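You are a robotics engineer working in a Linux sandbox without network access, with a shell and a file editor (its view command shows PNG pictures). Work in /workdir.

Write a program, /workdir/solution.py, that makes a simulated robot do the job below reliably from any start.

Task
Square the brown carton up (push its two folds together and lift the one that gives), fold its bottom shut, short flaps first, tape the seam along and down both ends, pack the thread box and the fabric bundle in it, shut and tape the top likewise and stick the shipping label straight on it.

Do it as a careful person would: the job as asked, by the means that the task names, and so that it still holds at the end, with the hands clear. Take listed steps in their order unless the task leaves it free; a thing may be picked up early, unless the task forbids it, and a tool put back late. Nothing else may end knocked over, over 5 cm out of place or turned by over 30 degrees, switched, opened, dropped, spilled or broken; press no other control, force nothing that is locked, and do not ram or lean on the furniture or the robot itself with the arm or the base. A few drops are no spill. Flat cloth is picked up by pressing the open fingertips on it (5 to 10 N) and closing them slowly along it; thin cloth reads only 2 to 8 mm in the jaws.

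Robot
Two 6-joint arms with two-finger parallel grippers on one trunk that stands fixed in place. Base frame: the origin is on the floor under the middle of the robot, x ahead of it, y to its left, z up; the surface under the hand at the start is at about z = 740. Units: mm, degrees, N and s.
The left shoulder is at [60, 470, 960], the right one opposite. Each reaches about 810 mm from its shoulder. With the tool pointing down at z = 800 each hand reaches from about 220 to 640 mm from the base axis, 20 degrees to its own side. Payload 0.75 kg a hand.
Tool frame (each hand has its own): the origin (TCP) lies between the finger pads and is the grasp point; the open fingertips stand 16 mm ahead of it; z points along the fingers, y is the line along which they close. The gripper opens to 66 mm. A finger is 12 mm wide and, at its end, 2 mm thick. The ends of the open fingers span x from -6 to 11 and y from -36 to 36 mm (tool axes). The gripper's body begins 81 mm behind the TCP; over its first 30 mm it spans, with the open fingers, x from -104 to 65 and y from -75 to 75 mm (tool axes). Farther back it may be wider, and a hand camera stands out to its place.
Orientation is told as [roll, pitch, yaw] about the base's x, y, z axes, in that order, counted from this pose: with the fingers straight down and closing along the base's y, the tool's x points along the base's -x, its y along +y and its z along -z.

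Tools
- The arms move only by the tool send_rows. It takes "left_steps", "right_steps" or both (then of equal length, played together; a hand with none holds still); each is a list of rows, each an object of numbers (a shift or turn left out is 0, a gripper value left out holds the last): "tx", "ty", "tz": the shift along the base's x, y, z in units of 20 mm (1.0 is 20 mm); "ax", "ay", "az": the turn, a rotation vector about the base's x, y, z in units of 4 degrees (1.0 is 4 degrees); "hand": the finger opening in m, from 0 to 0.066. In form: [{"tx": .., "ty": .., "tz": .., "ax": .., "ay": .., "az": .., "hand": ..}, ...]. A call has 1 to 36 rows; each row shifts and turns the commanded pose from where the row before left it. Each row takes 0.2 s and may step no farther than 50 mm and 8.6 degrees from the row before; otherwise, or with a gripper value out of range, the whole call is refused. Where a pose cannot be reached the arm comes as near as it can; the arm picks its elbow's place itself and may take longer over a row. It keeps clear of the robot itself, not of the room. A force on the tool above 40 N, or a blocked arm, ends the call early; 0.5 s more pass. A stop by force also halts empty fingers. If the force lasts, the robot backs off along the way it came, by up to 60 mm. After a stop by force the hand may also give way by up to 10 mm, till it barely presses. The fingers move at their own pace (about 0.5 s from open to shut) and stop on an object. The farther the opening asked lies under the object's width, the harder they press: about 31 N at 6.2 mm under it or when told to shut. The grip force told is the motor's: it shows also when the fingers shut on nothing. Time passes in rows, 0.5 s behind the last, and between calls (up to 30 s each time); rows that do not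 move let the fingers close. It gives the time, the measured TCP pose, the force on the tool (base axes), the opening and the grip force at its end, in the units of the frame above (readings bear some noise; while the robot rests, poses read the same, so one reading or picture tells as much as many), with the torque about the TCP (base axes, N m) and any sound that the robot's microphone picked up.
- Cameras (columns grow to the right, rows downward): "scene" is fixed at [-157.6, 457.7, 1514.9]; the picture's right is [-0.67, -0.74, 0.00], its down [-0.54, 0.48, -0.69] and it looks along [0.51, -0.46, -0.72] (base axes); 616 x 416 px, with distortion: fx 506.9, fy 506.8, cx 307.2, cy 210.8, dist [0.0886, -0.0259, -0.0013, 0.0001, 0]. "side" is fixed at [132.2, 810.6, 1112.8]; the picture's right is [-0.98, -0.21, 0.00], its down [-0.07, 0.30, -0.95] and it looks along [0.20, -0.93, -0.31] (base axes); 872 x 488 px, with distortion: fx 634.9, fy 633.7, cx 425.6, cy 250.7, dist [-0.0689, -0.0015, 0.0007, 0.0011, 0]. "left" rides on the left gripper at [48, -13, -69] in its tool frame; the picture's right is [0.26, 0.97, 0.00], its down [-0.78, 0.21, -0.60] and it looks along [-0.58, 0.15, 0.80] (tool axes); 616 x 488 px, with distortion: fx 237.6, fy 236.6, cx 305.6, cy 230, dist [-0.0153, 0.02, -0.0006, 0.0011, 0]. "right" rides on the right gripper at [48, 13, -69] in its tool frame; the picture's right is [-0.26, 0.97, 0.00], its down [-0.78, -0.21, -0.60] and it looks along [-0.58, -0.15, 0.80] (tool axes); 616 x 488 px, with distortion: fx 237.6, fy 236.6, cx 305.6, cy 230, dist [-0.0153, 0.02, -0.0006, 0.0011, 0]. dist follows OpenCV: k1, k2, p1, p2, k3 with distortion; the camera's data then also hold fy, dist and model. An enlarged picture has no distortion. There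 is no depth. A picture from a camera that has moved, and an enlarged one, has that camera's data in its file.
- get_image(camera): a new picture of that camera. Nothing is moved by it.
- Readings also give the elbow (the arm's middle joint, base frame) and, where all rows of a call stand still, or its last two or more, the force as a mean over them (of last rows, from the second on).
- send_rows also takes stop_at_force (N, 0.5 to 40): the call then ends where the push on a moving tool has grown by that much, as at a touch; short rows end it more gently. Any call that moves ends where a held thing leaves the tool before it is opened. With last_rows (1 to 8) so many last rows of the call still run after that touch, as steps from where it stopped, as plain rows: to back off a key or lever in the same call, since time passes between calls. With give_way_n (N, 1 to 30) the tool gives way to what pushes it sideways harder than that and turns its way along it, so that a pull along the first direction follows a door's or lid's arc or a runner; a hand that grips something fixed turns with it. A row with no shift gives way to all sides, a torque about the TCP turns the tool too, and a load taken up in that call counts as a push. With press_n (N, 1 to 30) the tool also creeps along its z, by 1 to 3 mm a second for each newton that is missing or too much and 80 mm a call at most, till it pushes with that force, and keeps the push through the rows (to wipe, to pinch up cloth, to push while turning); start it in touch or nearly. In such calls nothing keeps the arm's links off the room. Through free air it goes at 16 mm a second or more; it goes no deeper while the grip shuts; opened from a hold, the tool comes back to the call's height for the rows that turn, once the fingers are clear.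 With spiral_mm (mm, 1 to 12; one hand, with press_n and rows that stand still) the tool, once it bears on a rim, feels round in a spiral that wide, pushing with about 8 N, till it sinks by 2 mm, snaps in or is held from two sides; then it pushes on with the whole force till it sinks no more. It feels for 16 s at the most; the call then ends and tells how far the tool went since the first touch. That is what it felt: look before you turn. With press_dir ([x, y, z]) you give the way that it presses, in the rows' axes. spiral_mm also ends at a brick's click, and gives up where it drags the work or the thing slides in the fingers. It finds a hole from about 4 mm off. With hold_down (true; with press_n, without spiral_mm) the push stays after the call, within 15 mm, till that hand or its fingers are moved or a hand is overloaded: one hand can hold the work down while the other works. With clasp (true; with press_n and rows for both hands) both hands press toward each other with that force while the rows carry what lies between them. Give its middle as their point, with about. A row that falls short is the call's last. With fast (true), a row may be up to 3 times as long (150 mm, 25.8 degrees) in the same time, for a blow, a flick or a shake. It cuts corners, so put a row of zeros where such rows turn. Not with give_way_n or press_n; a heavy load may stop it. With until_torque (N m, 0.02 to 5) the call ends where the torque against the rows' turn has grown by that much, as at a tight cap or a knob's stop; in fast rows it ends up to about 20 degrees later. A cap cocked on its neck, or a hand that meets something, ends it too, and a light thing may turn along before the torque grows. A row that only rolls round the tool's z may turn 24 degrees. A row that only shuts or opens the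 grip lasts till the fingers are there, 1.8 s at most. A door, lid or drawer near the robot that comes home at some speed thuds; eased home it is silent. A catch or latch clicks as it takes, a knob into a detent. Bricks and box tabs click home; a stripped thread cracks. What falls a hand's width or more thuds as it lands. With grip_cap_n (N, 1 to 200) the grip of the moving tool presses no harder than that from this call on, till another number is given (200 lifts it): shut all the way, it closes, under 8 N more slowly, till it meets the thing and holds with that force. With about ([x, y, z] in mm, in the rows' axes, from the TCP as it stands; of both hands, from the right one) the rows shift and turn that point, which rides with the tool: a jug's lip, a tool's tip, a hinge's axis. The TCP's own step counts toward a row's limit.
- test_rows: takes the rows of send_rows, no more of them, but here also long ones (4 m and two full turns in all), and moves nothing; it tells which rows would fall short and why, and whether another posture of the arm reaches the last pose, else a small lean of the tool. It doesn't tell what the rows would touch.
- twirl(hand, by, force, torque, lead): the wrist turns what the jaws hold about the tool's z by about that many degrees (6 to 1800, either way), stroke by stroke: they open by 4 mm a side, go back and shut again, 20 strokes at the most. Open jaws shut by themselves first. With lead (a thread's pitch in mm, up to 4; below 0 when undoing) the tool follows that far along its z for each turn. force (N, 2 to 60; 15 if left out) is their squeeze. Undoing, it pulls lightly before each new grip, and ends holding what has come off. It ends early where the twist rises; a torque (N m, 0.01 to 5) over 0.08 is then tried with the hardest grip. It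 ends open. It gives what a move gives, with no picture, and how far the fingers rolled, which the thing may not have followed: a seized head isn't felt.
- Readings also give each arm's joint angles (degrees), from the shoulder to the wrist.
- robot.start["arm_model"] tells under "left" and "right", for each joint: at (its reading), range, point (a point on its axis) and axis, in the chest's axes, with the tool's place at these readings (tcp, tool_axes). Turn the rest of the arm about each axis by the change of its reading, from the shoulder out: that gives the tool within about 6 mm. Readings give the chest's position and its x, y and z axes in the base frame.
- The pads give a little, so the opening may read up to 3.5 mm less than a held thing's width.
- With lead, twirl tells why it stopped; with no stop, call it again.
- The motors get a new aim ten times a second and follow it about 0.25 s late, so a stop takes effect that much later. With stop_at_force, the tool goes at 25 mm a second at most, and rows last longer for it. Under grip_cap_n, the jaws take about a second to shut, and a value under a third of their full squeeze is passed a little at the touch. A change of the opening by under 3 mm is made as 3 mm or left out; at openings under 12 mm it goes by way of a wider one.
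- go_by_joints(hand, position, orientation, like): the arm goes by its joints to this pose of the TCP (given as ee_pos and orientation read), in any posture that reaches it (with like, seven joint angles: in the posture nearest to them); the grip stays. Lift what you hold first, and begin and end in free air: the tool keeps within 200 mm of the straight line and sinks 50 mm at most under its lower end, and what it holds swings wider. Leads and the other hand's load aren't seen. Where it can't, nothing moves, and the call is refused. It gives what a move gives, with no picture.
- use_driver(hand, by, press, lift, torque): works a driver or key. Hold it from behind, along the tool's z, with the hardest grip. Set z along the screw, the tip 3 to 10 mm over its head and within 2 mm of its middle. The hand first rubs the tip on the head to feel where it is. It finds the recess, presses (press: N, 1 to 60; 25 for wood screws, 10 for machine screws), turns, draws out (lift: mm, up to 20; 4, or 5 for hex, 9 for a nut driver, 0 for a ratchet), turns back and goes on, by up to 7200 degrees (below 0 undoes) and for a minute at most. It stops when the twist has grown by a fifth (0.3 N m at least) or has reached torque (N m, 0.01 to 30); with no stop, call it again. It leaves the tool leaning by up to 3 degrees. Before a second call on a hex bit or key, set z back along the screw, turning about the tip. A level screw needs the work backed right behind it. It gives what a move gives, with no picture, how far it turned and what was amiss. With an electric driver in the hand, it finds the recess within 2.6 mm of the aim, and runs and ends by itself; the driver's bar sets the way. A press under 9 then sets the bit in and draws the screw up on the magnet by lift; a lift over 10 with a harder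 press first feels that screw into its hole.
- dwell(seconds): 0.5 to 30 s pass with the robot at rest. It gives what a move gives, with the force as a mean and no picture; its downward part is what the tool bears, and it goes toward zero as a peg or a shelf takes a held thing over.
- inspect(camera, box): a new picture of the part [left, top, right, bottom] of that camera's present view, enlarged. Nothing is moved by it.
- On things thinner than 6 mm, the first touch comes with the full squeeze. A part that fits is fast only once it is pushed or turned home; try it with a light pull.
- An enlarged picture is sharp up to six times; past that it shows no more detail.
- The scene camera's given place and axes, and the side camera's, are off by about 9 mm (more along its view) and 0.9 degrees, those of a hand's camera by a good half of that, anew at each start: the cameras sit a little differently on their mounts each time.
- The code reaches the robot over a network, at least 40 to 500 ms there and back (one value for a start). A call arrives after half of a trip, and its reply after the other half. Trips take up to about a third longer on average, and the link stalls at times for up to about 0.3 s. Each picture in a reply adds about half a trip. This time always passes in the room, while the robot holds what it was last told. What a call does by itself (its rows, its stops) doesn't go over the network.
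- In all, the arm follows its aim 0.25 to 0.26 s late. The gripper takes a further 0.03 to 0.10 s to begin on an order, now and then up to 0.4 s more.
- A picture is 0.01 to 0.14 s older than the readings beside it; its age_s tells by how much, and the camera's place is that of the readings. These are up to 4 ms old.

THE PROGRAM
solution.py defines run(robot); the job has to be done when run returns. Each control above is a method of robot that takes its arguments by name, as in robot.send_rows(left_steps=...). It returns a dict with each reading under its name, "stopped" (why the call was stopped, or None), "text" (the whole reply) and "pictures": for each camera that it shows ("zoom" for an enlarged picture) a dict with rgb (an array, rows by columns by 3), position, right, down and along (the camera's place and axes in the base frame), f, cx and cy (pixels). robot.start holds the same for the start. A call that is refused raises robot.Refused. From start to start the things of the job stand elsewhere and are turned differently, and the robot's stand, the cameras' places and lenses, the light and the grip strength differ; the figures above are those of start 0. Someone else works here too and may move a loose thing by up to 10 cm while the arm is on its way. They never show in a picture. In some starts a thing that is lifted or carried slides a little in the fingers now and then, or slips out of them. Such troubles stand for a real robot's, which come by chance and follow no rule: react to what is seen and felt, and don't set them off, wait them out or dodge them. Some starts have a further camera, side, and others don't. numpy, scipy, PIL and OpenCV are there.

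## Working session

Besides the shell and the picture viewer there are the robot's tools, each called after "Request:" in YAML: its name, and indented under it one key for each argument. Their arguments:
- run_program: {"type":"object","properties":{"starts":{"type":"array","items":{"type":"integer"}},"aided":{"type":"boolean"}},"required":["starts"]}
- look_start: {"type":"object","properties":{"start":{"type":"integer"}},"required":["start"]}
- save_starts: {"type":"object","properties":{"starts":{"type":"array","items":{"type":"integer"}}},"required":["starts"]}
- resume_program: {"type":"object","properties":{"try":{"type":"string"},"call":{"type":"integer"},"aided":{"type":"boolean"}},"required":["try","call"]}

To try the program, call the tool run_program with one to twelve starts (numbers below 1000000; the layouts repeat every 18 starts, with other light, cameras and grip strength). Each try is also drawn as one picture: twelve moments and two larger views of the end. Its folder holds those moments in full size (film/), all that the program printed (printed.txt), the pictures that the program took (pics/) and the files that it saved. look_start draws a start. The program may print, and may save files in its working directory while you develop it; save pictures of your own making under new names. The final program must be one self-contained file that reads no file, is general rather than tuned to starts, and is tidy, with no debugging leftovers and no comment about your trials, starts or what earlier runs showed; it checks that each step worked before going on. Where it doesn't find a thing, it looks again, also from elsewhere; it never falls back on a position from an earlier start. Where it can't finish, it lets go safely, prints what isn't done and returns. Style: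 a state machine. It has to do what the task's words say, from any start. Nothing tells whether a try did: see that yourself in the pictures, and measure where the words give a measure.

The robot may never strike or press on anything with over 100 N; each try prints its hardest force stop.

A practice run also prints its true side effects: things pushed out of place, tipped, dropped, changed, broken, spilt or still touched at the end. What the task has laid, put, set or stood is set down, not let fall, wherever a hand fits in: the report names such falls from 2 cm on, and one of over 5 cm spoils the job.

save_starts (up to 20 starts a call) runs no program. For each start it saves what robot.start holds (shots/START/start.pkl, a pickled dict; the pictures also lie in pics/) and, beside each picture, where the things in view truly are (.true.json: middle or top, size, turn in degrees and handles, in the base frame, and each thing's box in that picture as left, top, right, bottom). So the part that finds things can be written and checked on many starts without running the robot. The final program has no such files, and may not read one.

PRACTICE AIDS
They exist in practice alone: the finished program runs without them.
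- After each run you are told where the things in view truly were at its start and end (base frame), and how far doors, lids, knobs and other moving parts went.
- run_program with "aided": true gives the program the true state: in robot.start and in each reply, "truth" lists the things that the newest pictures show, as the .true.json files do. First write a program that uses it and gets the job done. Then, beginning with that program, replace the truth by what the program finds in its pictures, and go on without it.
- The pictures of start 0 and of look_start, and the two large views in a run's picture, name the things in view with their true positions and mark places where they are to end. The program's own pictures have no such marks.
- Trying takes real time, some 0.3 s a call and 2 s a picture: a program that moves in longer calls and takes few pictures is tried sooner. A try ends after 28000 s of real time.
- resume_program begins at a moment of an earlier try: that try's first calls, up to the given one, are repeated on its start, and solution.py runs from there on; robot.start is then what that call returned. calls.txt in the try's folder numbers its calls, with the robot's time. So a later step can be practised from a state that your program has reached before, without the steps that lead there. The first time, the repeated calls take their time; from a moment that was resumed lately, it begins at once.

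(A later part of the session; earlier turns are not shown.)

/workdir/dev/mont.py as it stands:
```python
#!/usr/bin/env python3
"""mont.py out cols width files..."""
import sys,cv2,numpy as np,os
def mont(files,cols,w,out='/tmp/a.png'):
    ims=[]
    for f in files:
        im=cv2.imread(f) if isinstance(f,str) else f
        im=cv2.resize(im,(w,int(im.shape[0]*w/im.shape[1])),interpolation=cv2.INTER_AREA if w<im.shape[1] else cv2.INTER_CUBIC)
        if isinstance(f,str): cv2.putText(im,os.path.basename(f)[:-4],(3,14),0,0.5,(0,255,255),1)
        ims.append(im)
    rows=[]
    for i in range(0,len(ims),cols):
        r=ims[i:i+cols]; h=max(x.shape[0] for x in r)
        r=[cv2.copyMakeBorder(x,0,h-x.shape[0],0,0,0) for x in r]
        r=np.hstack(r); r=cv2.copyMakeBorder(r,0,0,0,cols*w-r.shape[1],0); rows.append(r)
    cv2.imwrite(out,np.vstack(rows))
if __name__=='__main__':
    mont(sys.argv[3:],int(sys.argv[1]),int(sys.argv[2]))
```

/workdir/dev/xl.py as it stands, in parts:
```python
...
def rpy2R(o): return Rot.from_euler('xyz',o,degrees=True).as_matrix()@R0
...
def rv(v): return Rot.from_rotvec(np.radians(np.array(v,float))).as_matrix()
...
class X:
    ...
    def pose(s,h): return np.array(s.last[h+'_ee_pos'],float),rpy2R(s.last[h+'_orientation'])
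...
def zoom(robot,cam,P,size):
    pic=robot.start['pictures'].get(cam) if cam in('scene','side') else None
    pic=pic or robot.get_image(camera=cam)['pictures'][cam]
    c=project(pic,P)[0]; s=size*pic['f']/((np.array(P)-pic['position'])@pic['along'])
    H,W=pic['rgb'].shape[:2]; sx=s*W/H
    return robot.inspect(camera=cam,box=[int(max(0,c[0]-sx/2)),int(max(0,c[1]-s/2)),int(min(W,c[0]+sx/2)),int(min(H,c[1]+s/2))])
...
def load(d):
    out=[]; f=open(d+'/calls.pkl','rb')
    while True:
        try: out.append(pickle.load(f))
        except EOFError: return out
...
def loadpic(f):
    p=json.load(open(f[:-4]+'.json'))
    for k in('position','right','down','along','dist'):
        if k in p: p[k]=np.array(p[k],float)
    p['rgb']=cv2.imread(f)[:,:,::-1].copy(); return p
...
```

```bash
cd /workdir; ls runs | tail -3; for d in $(ls -d runs/* | tail -3); do tail -n 2 $d/log.txt; grep -c reach $d/log.txt; stat -c '%y' $d/solution.py $d/log.txt $d/film.png; done
```

```text
016_start0
016_start18
016_start36
#83 l [ 331 334 1014] e[-3 -1 4] F[-10 4 -4] g66 r [ 406 -440 991] e[ 1 2 -3] F[14 3 2] g66  
176.63985633850098
0
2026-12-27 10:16:36.505350638 +0000
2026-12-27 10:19:34.277772878 +0000
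1970-01-01 00:00:00.000000000 +0000
#83 l [ 331 334 1014] e[-3 -2 3] F[-10 3 -4] g66 r [ 407 -440 991] e[ 2 2 -3] F[14 4 2] g66  
179.4352569580078
0
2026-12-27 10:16:37.476691301 +0000
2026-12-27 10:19:37.783014600 +0000
1970-01-01 00:00:00.000000000 +0000
#83 l [ 332 334 1014] e[-2 -1 3] F[-10 5 -3] g66 r [ 405 -441 993] e[ 0 1 -2] F[14 4 2] g66  
219.28603434562683
0
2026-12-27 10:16:36.878668488 +0000
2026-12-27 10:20:17.054777661 +0000
1970-01-01 00:00:00.000000000 +0000
```

```bash
cd /workdir
cat > /tmp/an.py <<'EOF'
import sys; sys.path.insert(0,'/workdir/dev')
from xl import *; from kin import *
np.set_printoptions(precision=2,suppress=True,linewidth=170)
def series(d,h):
    L=load(d); o=L[0][2]
    p=np.array(o[h+'_ee_pos']); R=rpy2R(o[h+'_orientation']); out=[]; qprev=q6(o,h)
    for n,kw,o in L[1:]:
        if h+'_ee_pos' not in o: continue
        last=None
        for r in kw.get(h+'_steps',[]) or []:
            last=ik(h,p,R,qprev)
            p=p+20*np.array([r.get(k,0) for k in('tx','ty','tz')]); R=rv(4*np.array([r.get(k,0) for k in('ax','ay','az')]))@R
        q=q6(o,h); qc=ik(h,p,R,q)
        qm=ik(h,np.array(o[h+'_ee_pos']),rpy2R(o[h+'_orientation']),q)
        J=fk(h,q,True)[2]; tau=J.T@np.r_[o[h+'_ft_force'],o[h+'_ft_torque']]
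        out.append((n,qc,qm,tau,None if last is None else qc-last)); qprev=q
    return out
if __name__=='__main__':
  for h in('left',):
    S=series('runs/016_start0',h)
    for n,qc,q,tau,v in S[:45]:
        if n!='get_image': print(n[:5],'e',qc-q,'tau',tau,'v',v)
EOF
python3 /tmp/an.py
```

```text
send_ e [-0.23 -0.7   0.63  0.06 -0.11 -0.97] tau [-0.65  0.48 -3.17  0.28 -2.74 -0.02] v [-3.81 -0.64  2.41  1.9   1.37 -3.48]
send_ e [ 0.48  1.18 -0.92 -0.46 -0.61 -0.26] tau [ 0.76  0.19  3.27 -0.54  2.24 -0.04] v [ 3.34  2.37 -2.31  0.22 -2.39 -3.3 ]
dwell e [ 0.4   0.89 -0.47 -0.45 -0.56 -0.02] tau [ 0.36  0.38  3.18 -0.5   1.63  0.06] v None
send_ e [ 0.26  0.91 -0.52 -0.32 -0.37  0.26] tau [ 1.13  0.12  3.11 -0.53  1.77 -0.07] v [-0.45  1.27 -1.82  0.62  2.99 -0.45]
send_ e [ 0.18  0.93  0.07 -0.33 -0.65 -0.07] tau [-0.06 -1.8  -1.69  0.37  0.03 -0.  ] v [-0.36  0.47  0.32  0.99 -0.26 -2.21]
send_ e [ 0.18  0.79 -0.54 -0.28 -0.31 -0.07] tau [ 1.47  0.25  3.31 -0.54  1.9  -0.02] v [-0.28  0.82 -1.39  0.64  1.72 -0.88]
send_ e [-0.24 -1.69  0.11  1.45  0.21 -1.39] tau [-0.72  3.46  1.87 -0.76 -0.61  0.02] v [ 0.76 -0.19 -1.1  -0.49  0.29  8.28]
send_ e [-0.05  1.22 -0.17  1.22  0.08 -1.65] tau [ 0.02 -2.15 -1.54  0.37  0.08 -0.  ] v [ 0.71  3.34  1.    0.95 -4.34 -3.73]
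send_ e [ 0.72  0.22 -0.06 -1.12 -0.56  0.36] tau [1.15 1.4  4.31 0.05 2.49 0.05] v [ 0.39 -0.16 -0.4  -1.93  0.55 -5.68]
dwell e [ 0.67  0.17  0.1  -1.06 -0.56  0.48] tau [ 0.39  0.99  3.29 -0.13  1.93  0.08] v None
send_ e [ 0.63 -2.14  0.98 -0.87 -1.28  0.43] tau [-1.08 -0.05 -4.04  0.09 -2.79  0.02] v [ 0.59 -2.75  3.52 -0.85 -3.72  0.78]
send_ e [ 0.67 -2.01  0.83 -0.99 -0.67  0.26] tau [-1.28  0.18 -3.81 -0.05 -2.97  0.04] v [ 0.09 -0.12  0.39 -0.28 -0.04 -0.68]
send_ e [ 0.56 -1.85  0.56 -0.81 -0.75  0.59] tau [-1.18  0.09 -3.91 -0.07 -2.71  0.01] v [ 0.01 -0.42  0.4   0.09 -0.52  0.32]
send_ e [-0.18 -1.93  0.95  1.5  -0.58 -1.04] tau [-1.99  0.36 -3.62  0.24 -2.97 -0.09] v [ 0.15 -0.61  0.57  1.02 -1.9   6.24]
send_ e [-0.17 -1.26  0.02  0.5   0.07 -0.93] tau [-1.43  0.19 -3.45  0.68 -2.16 -0.04] v [-1.36 -0.41  2.77  1.03 -0.36 -8.06]
send_ e [-0.33 -0.71  0.07  0.03  0.88 -1.12] tau [-1.41  1.68 -1.7   0.43 -2.19 -0.03] v [-1.67 -0.14  2.24  2.46  0.86 -2.66]
dwell e [-0.25 -0.53 -0.09  0.16  0.86 -1.29] tau [-1.4   1.89 -1.62  0.42 -2.05  0.  ] v None
send_ e [ 0.06 -0.49  0.18  0.38  0.27 -1.51] tau [-2.18  1.29 -2.24  0.58 -1.8  -0.05] v [ 0.38 -2.16  2.59  1.37 -2.4  -0.71]
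send_ e [-0.03  1.07 -0.95 -0.21  0.49 -0.72] tau [ 0.9   0.04  2.02 -0.57  1.23  0.08] v [ 0.25  0.76 -1.42 -0.77 -0.45  0.51]
send_ e [-0.17  1.17 -0.89 -0.16  1.14 -1.18] tau [ 1.54  0.23  2.52 -0.77  0.91  0.04] v [-0.04  0.07 -0.49 -0.33  0.68 -0.02]
send_ e [ 0.38  0.61 -0.77 -0.56  0.76 -0.31] tau [ 1.9   1.2   3.88 -0.27  3.27 -0.07] v [  1.67   7.14 -15.68  -3.44  10.16   2.02]
send_ e [ 0.04  1.   -0.36  0.35  0.21 -0.57] tau [ 0.16 -1.81 -1.37  0.63  0.13 -0.02] v [-0.27  1.24  2.86  2.97 -2.73 -3.62]
send_ e [ 0.08 -0.73  0.03  0.19 -0.09 -0.81] tau [-1.6   0.96 -2.4   0.6  -1.59 -0.04] v [ 0.84 -5.53 10.41  8.91 -5.42 -9.96]
dwell e [ 0.03 -0.34 -0.52 -0.27  0.15 -0.56] tau [-1.46  1.27 -1.9   0.37 -1.51 -0.07] v None
send_ e [-0.14  1.37 -1.14 -0.73  0.44 -0.45] tau [ 1.58 -0.26  2.59 -0.61  1.35  0.04] v [-0.52  1.98 -3.33 -3.06  1.7   1.53]
send_ e [-0.11  1.26 -0.96 -0.01  0.37 -0.81] tau [ 1.68 -0.84  2.38 -0.76  1.49 -0.05] v [-0.62  0.87 -0.07  1.17  0.93 -2.8 ]
send_ e [-0.12  1.32 -0.34 -0.32  0.42 -0.97] tau [ 0.57 -1.36 -0.77  0.38  0.18 -0.02] v [-1.07  0.22  0.25 -0.02  0.89 -1.61]
send_ e [ 0.42  0.2  -0.27 -1.27  0.27 -0.6 ] tau [ 1.81  1.56  3.92 -0.28  3.83 -0.06] v [  0.51   6.33 -13.98  -1.55   8.08   1.8 ]
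send_ e [-0.3  -1.91  1.41  2.59 -1.27 -2.76] tau [-1.81  0.85 -3.3   0.24 -2.25  0.04] v [ 2.25 -0.85  0.87 -3.22 -2.77 10.37]
send_ e [-0.16 -1.02  0.84 -0.71 -0.32 -0.84] tau [-0.53  0.65 -2.04  0.3  -2.08  0.03] v [-3.25 -0.94 -0.04 -2.48  2.16 -7.98]
send_ e [-0.48  0.83 -0.11  0.    0.04 -0.64] tau [ 0.6   0.81  3.99 -0.13  1.91 -0.03] v [-0.31  1.12 -2.11 -0.62  1.02  3.12]
dwell e [-0.48  0.57  0.37  0.16 -0.25 -0.76] tau [ 0.42  0.34  2.69 -0.1   1.41 -0.03] v None
send_ e [-0.6   0.64  0.26  0.25 -0.26 -1.13] tau [ 0.54  0.57  3.57 -0.33  1.8   0.03] v [-1.17  1.35 -0.56  0.23  1.01 -2.43]
send_ e [-0.59  0.7   0.11  0.35 -0.13 -0.81] tau [ 0.81  0.6   3.44 -0.19  1.75  0.04] v [-0.48  0.68 -1.38  0.76  0.56 -0.52]
send_ e [-0.12  0.77  0.87 -0.08 -0.75 -0.79] tau [-0.05 -1.42 -0.87  0.3   0.57  0.01] v [ 0.26  0.25  0.64 -0.31 -0.48 -0.73]
send_ e [-0.05  0.53  0.22 -0.43 -0.05 -0.2 ] tau [-0.42  1.2   3.85  0.31  1.96 -0.05] v [ 4.    3.   -3.49 -3.96  2.71 -1.33]
send_ e [-0.3  -1.31  1.14 -0.16 -0.79 -0.36] tau [ 0.25  0.59 -3.11  0.06 -2.    0.04] v [-2.28 -1.67  2.7   1.07 -0.02 -1.64]
send_ e [-0.3  -1.46  1.39 -0.16 -0.75  0.4 ] tau [ 0.39  0.32 -3.46 -0.22 -2.54 -0.01] v [ 1.36 -0.63  0.44 -2.77  0.43  4.27]
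dwell e [-0.38 -1.28  1.17  0.02 -0.76  0.33] tau [ 0.59  0.38 -2.57  0.   -1.72 -0.08] v None
send_ e [-0.27  0.76  0.35  0.21 -0.42  0.09] tau [-0.69  0.35  3.09  0.03  1.04  0.05] v [ 0.11  1.01 -0.76  0.57  1.45 -0.29]
send_ e [-0.77  0.69  0.42  0.45 -0.58  0.24] tau [-0.15  0.06  3.1   0.28  1.48 -0.01] v [-0.27  0.23 -0.18  0.31  0.02  0.13]
send_ e [-0.63  0.58  0.53  0.21 -0.62  0.07] tau [-0.21  0.1   2.93  0.21  1.16  0.01] v [-0.72  0.4  -0.08  0.54  0.08  0.2 ]
send_ e [-0.13  0.55  0.19  0.25 -0.81 -0.67] tau [-0.53  0.6   3.78 -0.22  2.77  0.03] v [ 0.26  0.31 -0.65  0.89 -2.17 -1.16]
send_ e [-0.8  -0.84  1.02  0.71 -0.76 -1.26] tau [-0.36  0.11 -3.41  0.39 -1.98  0.01] v [-0.56 -0.68  1.04  0.98 -0.25 -0.02]
send_ e [-0.07  0.97  0.02 -0.49 -0.29 -0.13] tau [-0.37  0.57  3.42  0.35  1.55  0.  ] v [ 1.36  0.56 -0.01 -2.96  0.17 -2.1 ]
```

```bash
cd /workdir; cat > /tmp/an2.py <<'EOF'
import sys; sys.path.insert(0,'/tmp')
from an import *
from scipy.optimize import least_squares
def ser(d,h):
    L=load(d); o=L[0][2]
    p=np.array(o[h+'_ee_pos']); R=rpy2R(o[h+'_orientation']); out=[]; qprev=q6(o,h)
    for n,kw,o in L[1:]:
        if h+'_ee_pos' not in o or n=='get_image': continue
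        for r in kw.get(h+'_steps',[]) or []:
            p=p+20*np.array([r.get(k,0) for k in('tx','ty','tz')]); R=rv(4*np.array([r.get(k,0) for k in('ax','ay','az')]))@R
        q=q6(o,h); qc=ik(h,p,R,q)
        qm=ik(h,np.array(o[h+'_ee_pos']),rpy2R(o[h+'_orientation']),q)
        out.append(dict(qc=qc,q=qm,qr=q,J=fk(h,q,True)[2],F=np.array(o[h+'_ft_force']),T=np.array(o[h+'_ft_torque']),ep=p-o[h+'_ee_pos'],er=np.degrees(Rot.from_matrix(R@rpy2R(o[h+'_orientation']).T).as_rotvec())))
    return out
for d in('0','18','36'):
  for h in('left','right'):
    S=ser('runs/016_start'+d,h)
    E=np.array([s['qc']-s['q'] for s in S]); print(d,h,'e sd',E.std(0),'mean',E.mean(0),'pos',np.array([s['ep'] for s in S]).std(0),'rot',np.array([s['er'] for s in S]).std(0), 'q-qr',np.abs([s['q']-s['qr'] for s in S]).max(0))
    for name in('pinv','full'):
        A=[];b=[]
        for s in S:
            e=np.radians(s['qc']-s['q']); J=s['J']
            M=np.linalg.pinv(J[:3].T) if name=='pinv' else np.linalg.inv(J.T)[:3]
            g=J[2]
            A.append(np.c_[-M*e,-M@(J[2]),-M[:,1]*np.sin(np.radians(s['q'][1])),-M]); b.append(s['F'])
        A=np.vstack(A); b=np.concatenate(b); k=np.linalg.lstsq(A,b,rcond=None)[0]
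        print('   ',name,k[:8],'res',(A@k-b).std(),b.std())
EOF
python3 /tmp/an2.py
```

```text
0 left e sd [0.43 1.06 0.67 0.67 0.58 0.65] mean [-0.18  0.19  0.08  0.   -0.17 -0.55] pos [1.94 2.02 6.24] rot [0.76 0.81 0.44] q-qr [0.09 0.19 0.24 0.24 0.21 0.41]
    pinv [ -0.89  68.2  299.36  85.69  72.69  -0.   -11.57  -3.26] res 3.917392448804723 6.6797726197997465
    full [ -7.6  110.39  45.43  33.53  42.75   7.38   9.41   3.96] res 3.611105523745969 6.6797726197997465
0 right e sd [0.36 0.88 0.81 1.   0.67 1.07] mean [ 0.03  0.33 -0.06 -0.05 -0.2  -0.54] pos [1.96 1.45 4.3 ] rot [0.74 0.66 0.48] q-qr [0.08 0.28 0.3  0.19 0.2  0.2 ]
    pinv [ 55.06  79.21 429.67 -25.63 128.67   0.     5.01   2.53] res 4.272076840864006 7.629292847672658
    full [ 57.29  98.08  94.35  18.12 -21.91 -33.66 -26.92  -8.02] res 3.5696812089633436 7.629292847672658
18 left e sd [0.4  1.04 0.63 0.59 0.54 0.53] mean [-0.01  0.16 -0.18 -0.26 -0.1  -0.2 ] pos [1.81 2.06 6.41] rot [0.72 0.86 0.39] q-qr [0.21 0.17 0.2  0.36 0.18 0.46]
    pinv [ 42.97  76.71 279.86  69.95 126.11  -0.   -14.4   -3.32] res 4.067031660501424 6.31844831498463
    full [ 12.5  119.68  20.8   91.42  28.73  -9.42  14.66   6.48] res 3.6644377958505245 6.31844831498463
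18 right e sd [0.36 0.89 0.74 0.89 0.66 0.97] mean [-0.03  0.07  0.15 -0.14 -0.14 -0.5 ] pos [1.83 1.42 4.31] rot [0.68 0.67 0.48] q-qr [0.09 0.2  0.31 0.11 0.21 0.17]
    pinv [111.62  83.06 454.66  57.33 148.05   0.    -1.72   1.09] res 4.270522773502139 7.746750669479181
    full [ 73.1  102.07  85.89  23.75 -17.13 -36.15   3.55   2.04] res 3.828228774279659 7.746750669479181
36 left e sd [0.36 1.05 0.69 0.6  0.59 0.56] mean [-0.05  0.13 -0.07 -0.31 -0.16 -0.27] pos [1.85 1.81 6.35] rot [0.76 0.84 0.44] q-qr [0.07 0.21 0.34 0.15 0.23 0.13]
    pinv [ 13.26  85.55 304.73 107.31 126.55  -0.   -10.28  -1.8 ] res 3.825395477564375 6.514992322642505
    full [ 19.77 121.98  12.43  62.66  42.89  -1.57   1.92   2.23] res 3.672193103680621 6.514992322642505
36 right e sd [0.36 0.94 0.79 1.   0.68 1.07] mean [ 0.13  0.4  -0.08 -0.08 -0.2  -0.43] pos [1.98 1.48 4.39] rot [0.72 0.73 0.51] q-qr [0.1  0.17 0.21 0.11 0.17 0.13]
    pinv [ 73.32  81.93 411.43  25.01 146.91   0.    -3.59   0.57] res 4.68978999844998 7.744677692305481
    full [ 56.63  98.05  91.65   5.96 -31.32 -23.9    9.72   3.51] res 3.988979235191304 7.744677692305481
```

```bash
cd /workdir; python3 dev/mont.py 4 400 $(ls runs/016_start0/pics/*left.png | head -4) $(ls runs/016_start18/pics/*right.png | head -4) $(ls runs/016_start36/pics/*right.png | tail -4); cat runs/016_start0/pics/$(ls runs/016_start0/pics | grep left.json | head -1)
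```

```text
{"position": [400.6, 240.0, 1058.1], "right": [-0.2543, 0.9671, 0.0098], "down": [0.782, 0.1997, 0.5904], "along": [0.5689, 0.1578, -0.8071], "f": 237.6, "cx": 305.6, "cy": 230.0, "fy": 236.6, "dist": [-0.0153, 0.02, -0.0006, 0.0011, 0], "model": "radial", "age_s": 0.051}
```

View /tmp/a.png

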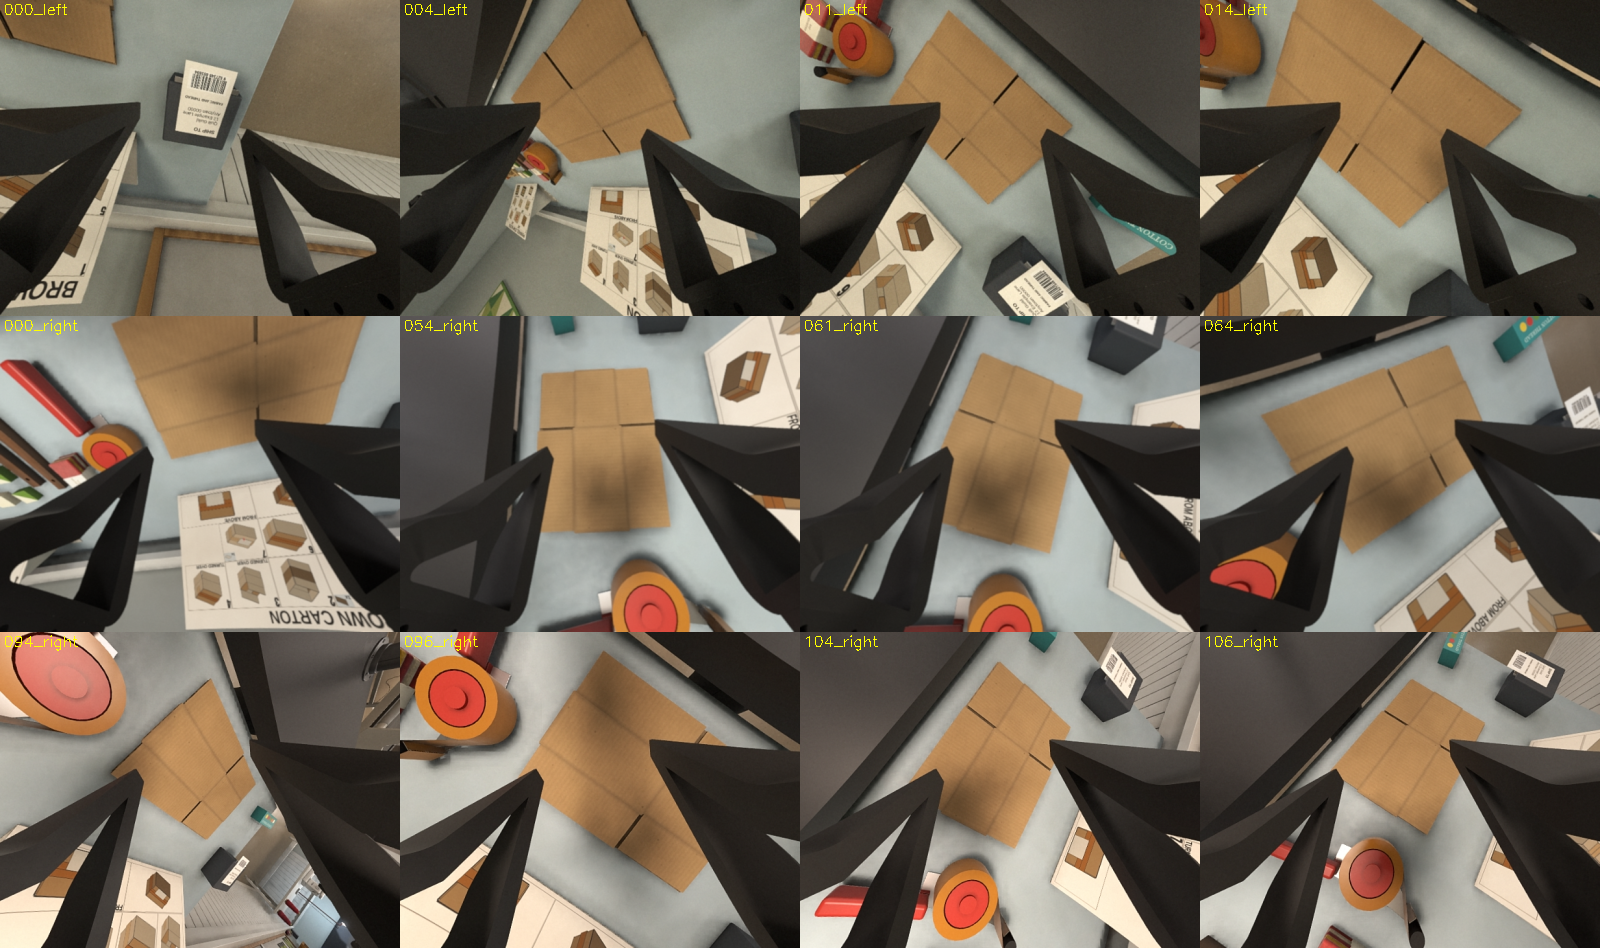

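```bash
cd /workdir; ls shots/1/pics; python3 - <<'EOF'
import pickle,cv2,sys
sys.path.insert(0,'dev'); from mont import mont
ims=[]
for i in range(18):
    s=pickle.load(open(f'shots/{i}/start.pkl','rb')); im=s['pictures']['scene']['rgb'][:,:,::-1].copy()
    cv2.putText(im,str(i)+(' +side' if 'side' in s['pictures'] else ''),(5,30),0,1,(0,255,255),2); ims.append(im)
    print(i,{k:(p['rgb'].shape[:2],round(p['f'])) for k,p in s['pictures'].items()},s['pictures']['scene']['position'])
mont(ims,5,380)
EOF
```

```text
000_left.json
000_left.png
000_left.true.json
000_right.json
000_right.png
000_right.true.json
000_scene.json
000_scene.png
000_scene.true.json
000_side.json
000_side.png
000_side.true.json
0 {'scene': ((416, 616), 507), 'right': ((488, 616), 238), 'left': ((488, 616), 238), 'side': ((488, 872), 635)} [-157.6  457.7 1514.9]
1 {'scene': ((416, 616), 552), 'right': ((488, 616), 238), 'left': ((488, 616), 238), 'side': ((488, 872), 638)} [ -67.  -913.7 2264.7]
2 {'scene': ((416, 616), 488), 'right': ((488, 616), 238), 'left': ((488, 616), 238), 'side': ((488, 872), 638)} [ 340.9  723.7 1371.2]
3 {'scene': ((416, 616), 548), 'right': ((488, 616), 238), 'left': ((488, 616), 238), 'side': ((488, 872), 638)} [ 187.4  726.7 1384.2]
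4 {'scene': ((416, 616), 552), 'right': ((488, 616), 238), 'left': ((488, 616), 238), 'side': ((488, 872), 638)} [ 181.2  891.7 1721.5]
5 {'scene': ((416, 616), 401), 'right': ((488, 616), 238), 'left': ((488, 616), 238), 'side': ((488, 872), 635)} [ 131.4 -760.9 1548.3]
6 {'scene': ((416, 616), 552), 'right': ((488, 616), 238), 'left': ((488, 616), 238), 'side': ((488, 872), 589)} [   7.5  808.4 1758. ]
7 {'scene': ((416, 616), 343), 'right': ((488, 616), 238), 'left': ((488, 616), 238), 'side': ((488, 872), 638)} [ 282.8 -620.1 1646.4]
8 {'scene': ((416, 616), 359), 'right': ((488, 616), 238), 'left': ((488, 616), 238), 'side': ((488, 872), 638)} [ 742.2 -646.3 1590.5]
9 {'scene': ((416, 616), 552), 'right': ((488, 616), 238), 'left': ((488, 616), 238), 'side': ((488, 872), 638)} [-189.5  451.9 1408.8]
10 {'scene': ((416, 616), 370), 'right': ((488, 616), 238), 'left': ((488, 616), 238), 'side': ((488, 872), 638)} [ 241.2  165.3 1783. ]
11 {'scene': ((416, 616), 378), 'right': ((488, 616), 238), 'left': ((488, 616), 238), 'side': ((488, 872), 638)} [ 169.1 -798.8 1449. ]
12 {'scene': ((416, 616), 552), 'right': ((488, 616), 238), 'left': ((488, 616), 238), 'side': ((488, 872), 638)} [-209.3  524.  1361.1]
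13 {'scene': ((416, 616), 366), 'right': ((488, 616), 238), 'left': ((488, 616), 238), 'side': ((488, 872), 638)} [ 167.3 -754.9 1504.7]
14 {'scene': ((416, 616), 552), 'right': ((488, 616), 238), 'left': ((488, 616), 238), 'side': ((488, 872), 638)} [-526.9 -779.  2148.2]
15 {'scene': ((416, 616), 410), 'right': ((488, 616), 238), 'left': ((488, 616), 238), 'side': ((488, 872), 638)} [ 107.8 -691.3 1588.1]
16 {'scene': ((416, 616), 507), 'right': ((488, 616), 238), 'left': ((488, 616), 238), 'side': ((488, 872), 638)} [ 220.9  686.2 1385.2]
17 {'scene': ((416, 616), 522), 'right': ((488, 616), 238), 'left': ((488, 616), 238), 'side': ((488, 872), 557)} [ 230.   671.3 1427.9]
```

View /tmp/a.png

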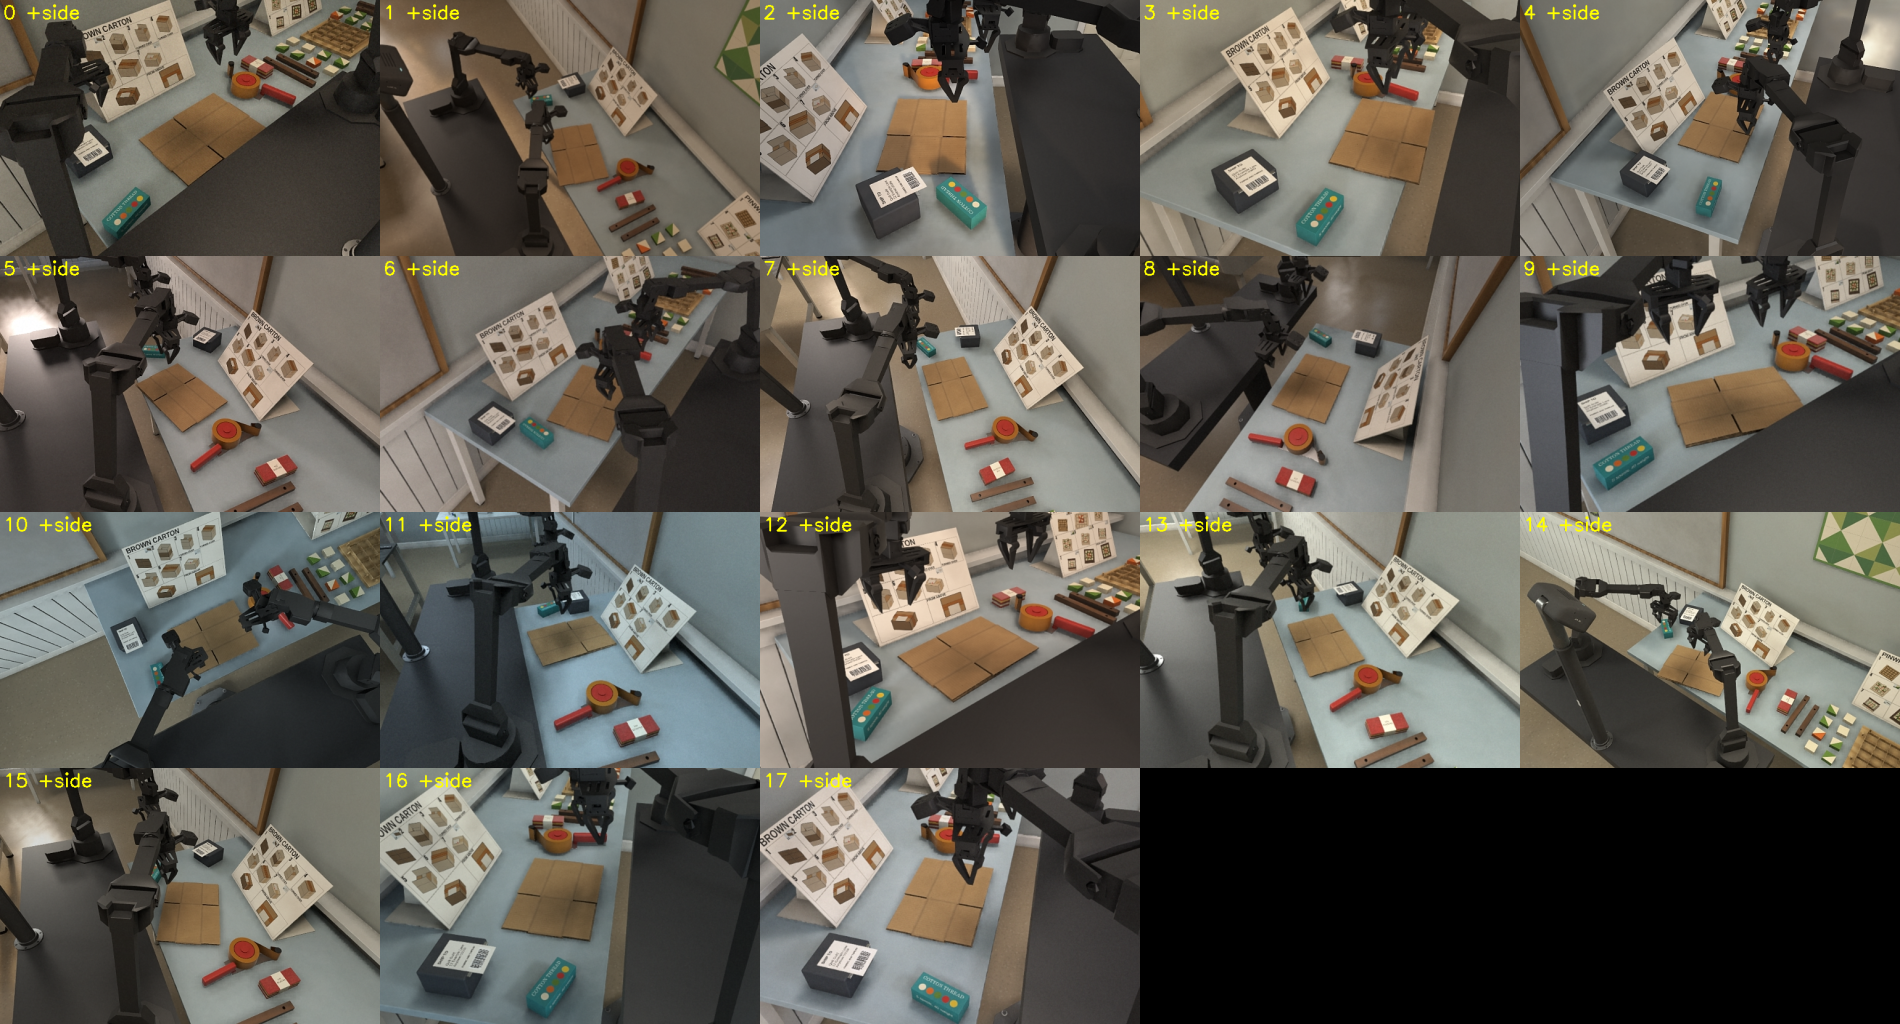

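```bash
cd /workdir; mkdir -p src; cat > src/a_geometry.py <<'EOF'
import cv2
import numpy as np
from scipy.spatial.transform import Rotation

# ---------------------------------------------------------------- geometry

EX, EY, EZ = np.eye(3)
DOWN = np.diag([-1.0, 1.0, -1.0])  # tool axes with the fingers straight down
TABLE = 740.0
HANDS = ("left", "right")
SIDE = {"left": 1.0, "right": -1.0}


def vec(*v):
    return np.array(v, float)


def unit(v):
    return np.asarray(v, float) / np.linalg.norm(v)


def sin(degrees):
    return np.sin(np.radians(degrees))


def cos(degrees):
    return np.cos(np.radians(degrees))


def wrap(degrees, period=360.0):
    return (degrees + period / 2) % period - period / 2


def turn(v):
    """Rotation matrix of a rotation vector in degrees."""
    angle = np.linalg.norm(v)
    if angle < 1e-12:
        return np.eye(3)
    x, y, z = np.asarray(v, float) / angle
    k = np.array([[0, -z, y], [z, 0, -x], [-y, x, 0]])
    return np.eye(3) + sin(angle) * k + (1 - cos(angle)) * k @ k


def turn_of(matrix):
    """Rotation vector, in degrees, of a rotation matrix."""
    return np.degrees(Rotation.from_matrix(matrix).as_rotvec())


def rx(a):
    return turn((a, 0, 0))


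def ry(a):
    return turn((0, a, 0))


def rz(a):
    return turn((0, 0, a))


def axes(z, x=None, y=None):
    """Axes with the given z, and x or y as near to the given one as can be."""
    z = unit(z)
    if x is None:
        x = np.cross(y, z)
    x = unit(x - z * (z @ x))
    return np.column_stack([x, np.cross(z, x), z])


def heading(v):
    return float(np.degrees(np.arctan2(v[1], v[0])))


class Pose:
    """A place p and axes R; `a @ b` is pose b, given in a, seen from outside a."""

    def __init__(self, p=(0, 0, 0), R=None):
        self.p = np.array(p, float)
        self.R = np.eye(3) if R is None else np.array(R, float)

    def __matmul__(self, other):
        return Pose(self.p + self.R @ other.p, self.R @ other.R)

    def __call__(self, points):
        return self.p + np.asarray(points, float) @ self.R.T

    def inv(self):
        return Pose(-self.R.T @ self.p, self.R.T)

    def shifted(self, v):
        return Pose(self.p + v, self.R)

    def turned(self, v, about=None):
        about = self.p if about is None else about
        return Pose(about + turn(v) @ (self.p - about), turn(v) @ self.R)

    def toward(self, other, share):
        spin = turn(share * turn_of(other.R @ self.R.T))
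        return Pose(self.p + share * (other.p - self.p), spin @ self.R)

    def gap(self, other):
        """Distance and angle to another pose."""
        return np.linalg.norm(other.p - self.p), np.linalg.norm(turn_of(other.R @ self.R.T))

    @property
    def yaw(self):
        return heading(self.R[:, 0])


def flat_pose(x, y, yaw, z=TABLE):
    return Pose((x, y, z), rz(yaw))


def block(low, high):
    """The eight corners of a box."""
    return np.array([(x, y, z) for x in (low[0], high[0]) for y in (low[1], high[1])
                     for z in (low[2], high[2])], float)


def drum(x, y, radius, bottom, top, sides=20):
    """Corners of a prism that stands for an upright cylinder."""
    a = np.arange(sides) * 360.0 / sides
    return np.array([(x + radius * cos(b), y + radius * sin(b), z) for b in a for z in (bottom, top)])
EOF
cat > /tmp/fit0.py <<'EOF'
import sys,json,glob; sys.path.insert(0,'/workdir/dev')
exec(open('/workdir/src/a_geometry.py').read())
import xl,kin
np.set_printoptions(precision=1,suppress=True,linewidth=170)
class View:
    def __init__(s,pic):
        h,w=pic['rgb'].shape[:2]; s.f=pic['f']; s.c=vec(pic['cx'],pic['cy'])
        K=np.array([[pic['f'],0,pic['cx']],[0,pic.get('fy',pic['f']),pic['cy']],[0,0,1]]); K2=K.copy(); K2[1,1]=s.f
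        s.rgb=cv2.undistort(pic['rgb'],K,np.array(pic.get('dist',[0]*5),float),None,K2).astype(np.float32)
        s.pose=Pose(pic['position'],axes(pic['along'],x=np.array(pic['right'])))
    def project(s,P,pose=None):
        q=(pose or s.pose).inv()(P); return s.c+s.f*q[:,:2]/np.maximum(q[:,2:],5)
def brown(rgb):
    b=cv2.GaussianBlur(rgb,(0,0),0.7); v=(b[...,0]-b[...,2])/(b.sum(2)+30)
    return np.clip((v-0.03)/0.17,0,1)
def samp(im,uv): return cv2.remap(im,uv[...,0].astype(np.float32),uv[...,1].astype(np.float32),cv2.INTER_LINEAR,borderValue=0)
def outline(view,parts,pose,step=6):
    h,w=view.rgb.shape[:2]; mask=np.zeros((h,w),np.uint8); E=[]; o=0
    V=np.vstack(parts); uv=view.project(V,pose)
    for p in parts:
        i=cv2.convexHull(uv[o:o+len(p)].astype(np.float32),returnPoints=False)[:,0]+o; o+=len(p)
        cv2.fillConvexPoly(mask,np.round(uv[i]*16).astype(np.int32),1,shift=4)
        c=uv[i].mean(0)
        for a,b in zip(i,np.roll(i,-1)):
            d=uv[b]-uv[a]; L=np.linalg.norm(d); n=int(min(L,600)/step)
            if n<1: continue
            nn=vec(d[1],-d[0])/L; nn*=np.sign(nn@(uv[a]-c))
            for t in (np.arange(n)+.5)/n: E.append((a,b,t,*nn))
    E=np.array(E); a=E[:,0].astype(int); b=E[:,1].astype(int); t=E[:,2:3]; n=E[:,3:]
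    u=view.project(V[a]*(1-t)+V[b]*t,pose); q=u+2.5*n
    ok=(q[:,0]>6)&(q[:,0]<w-7)&(q[:,1]>6)&(q[:,1]<h-7)
    ok[ok]=mask[np.round(q[ok,1]).astype(int),np.round(q[ok,0]).astype(int)]==0
    return a[ok],b[ok],t[ok],n[ok],u[ok]
def search(view,score,u,n,r):
    k=np.arange(-r-3,r+4); P=u[:,None]+k[None,:,None]*n[:,None]
    s=samp(score,P); lum=samp(view.rgb.mean(2),P)
    resp=sum(s[:,3-j:len(k)-3-j]-s[:,3+j:len(k)-3+j] for j in(1,2,3))/3+0.3*(s[:,2:-4]-s[:,4:-2])
    i=np.argmax(resp*(1-0.3*np.abs(k[3:-3])/r),1); m=np.arange(len(u)); ii=np.clip(i,1,2*r-1)
    y0,y1,y2=resp[m,ii-1],resp[m,ii],resp[m,ii+1]; sub=np.clip(0.5*(y0-y2)/np.minimum(y0-2*y1+y2,-1e-3),-1,1)
    ok=(resp[m,i]>0.45)&(i==ii)&(lum[m,i+6]>0.45*lum[m,i])
    return ii-r+sub,ok
def flatparts(g):
    l,s=g
    return [block((345-50.5-l,-95,740),(345+50.5+l,115,743.5)),block((345-50.5-l,-245,749),(345+50.5+l,-35,752.5)),
            block((345-50.5-s,-35,746),(345+50.5+s,115,749.5)),block((345-50.5-s,-245,742),(345+50.5+s,-95,745.5)),block((294.5,-248,742),(395.5,118,745))]
from scipy.optimize import least_squares
def fitcam(pic,g=(76,72),draw=None):
    v=View(pic); sc=brown(v.rgb); parts=flatparts(g); V=np.vstack(parts); x=np.zeros(6)
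    P=lambda x:Pose(v.pose.p+x[:3],turn(x[3:])@v.pose.R)
    for r in(30,20,12,8,5,4,4):
        a,b,t,n,u=outline(v,parts,P(x)); d,ok=search(v,sc,u,n,r); X=(V[a]*(1-t)+V[b]*t)[ok]; tg=(u+d[:,None]*n)[ok]; n=n[ok]
        f=lambda x:np.r_[((v.project(X,P(x))-tg)*n).sum(1),x[:3]/20,x[3:]/8]
        s=least_squares(f,x,loss='cauchy',f_scale=max(1,r/6)); x=s.x
    cov=np.linalg.inv(s.jac.T@s.jac)*0.25
    if draw is not None:
        im=v.rgb[:,:,::-1].astype(np.uint8).copy()
        for q in outline(v,parts,v.pose)[4]: cv2.circle(im,tuple(np.round(q).astype(int)),1,(255,0,0),-1)
        for q in v.project(X,P(x)): cv2.circle(im,tuple(np.round(q).astype(int)),1,(0,255,0),-1)
        draw.append(im)
    return v.pose,P(x),ok.sum(),np.median(np.abs(f(x)[:-6])),np.sqrt(np.diag(cov))
if __name__=='__main__':
  import pickle
  D=[]; OUT={}
  for st in('0','18','36'):
    d='runs/016_start'+st; L=xl.load(d); G=[(kw['camera'],o) for n,kw,o in L if n=='get_image']
    F=[f for f in sorted(glob.glob(d+'/pics/*.png')) if '000_' not in f]
    for f,(h,o) in zip(F,G):
        pic=xl.loadpic(f); c0,c1,n,res,sd=fitcam(pic,draw=D)
        T=Pose(o[h+'_ee_pos'],xl.rpy2R(o[h+'_orientation'])); Tt=c1@c0.inv()@T
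        e=T.inv()@Tt
        print(st,h[0],'q',np.round(kin.q6(o,h)).astype(int),'dTCP',Tt.p-T.p,'drot',turn_of(Tt.R@T.R.T),'tool',e.p,turn_of(e.R),n,round(res,2),round(sd[:3].max(),1),round(sd[3:].max(),1))
        OUT.setdefault((st,h),[]).append((kin.q6(o,h),T.p,T.R,Tt.p,Tt.R,n,res,sd))
  pickle.dump(OUT,open('/tmp/cal.pkl','wb'))
  from mont import mont; mont(D[::6],4,400)
EOF
python3 /tmp/fit0.py
```

```text
Traceback (most recent call last):
  File "/tmp/fit0.py", line 69, in <module>
    T=Pose(o[h+'_ee_pos'],xl.rpy2R(o[h+'_orientation'])); Tt=c1@c0.inv()@T
           ~^^^^^^^^^^^^^
KeyError: 'left_ee_pos'
```

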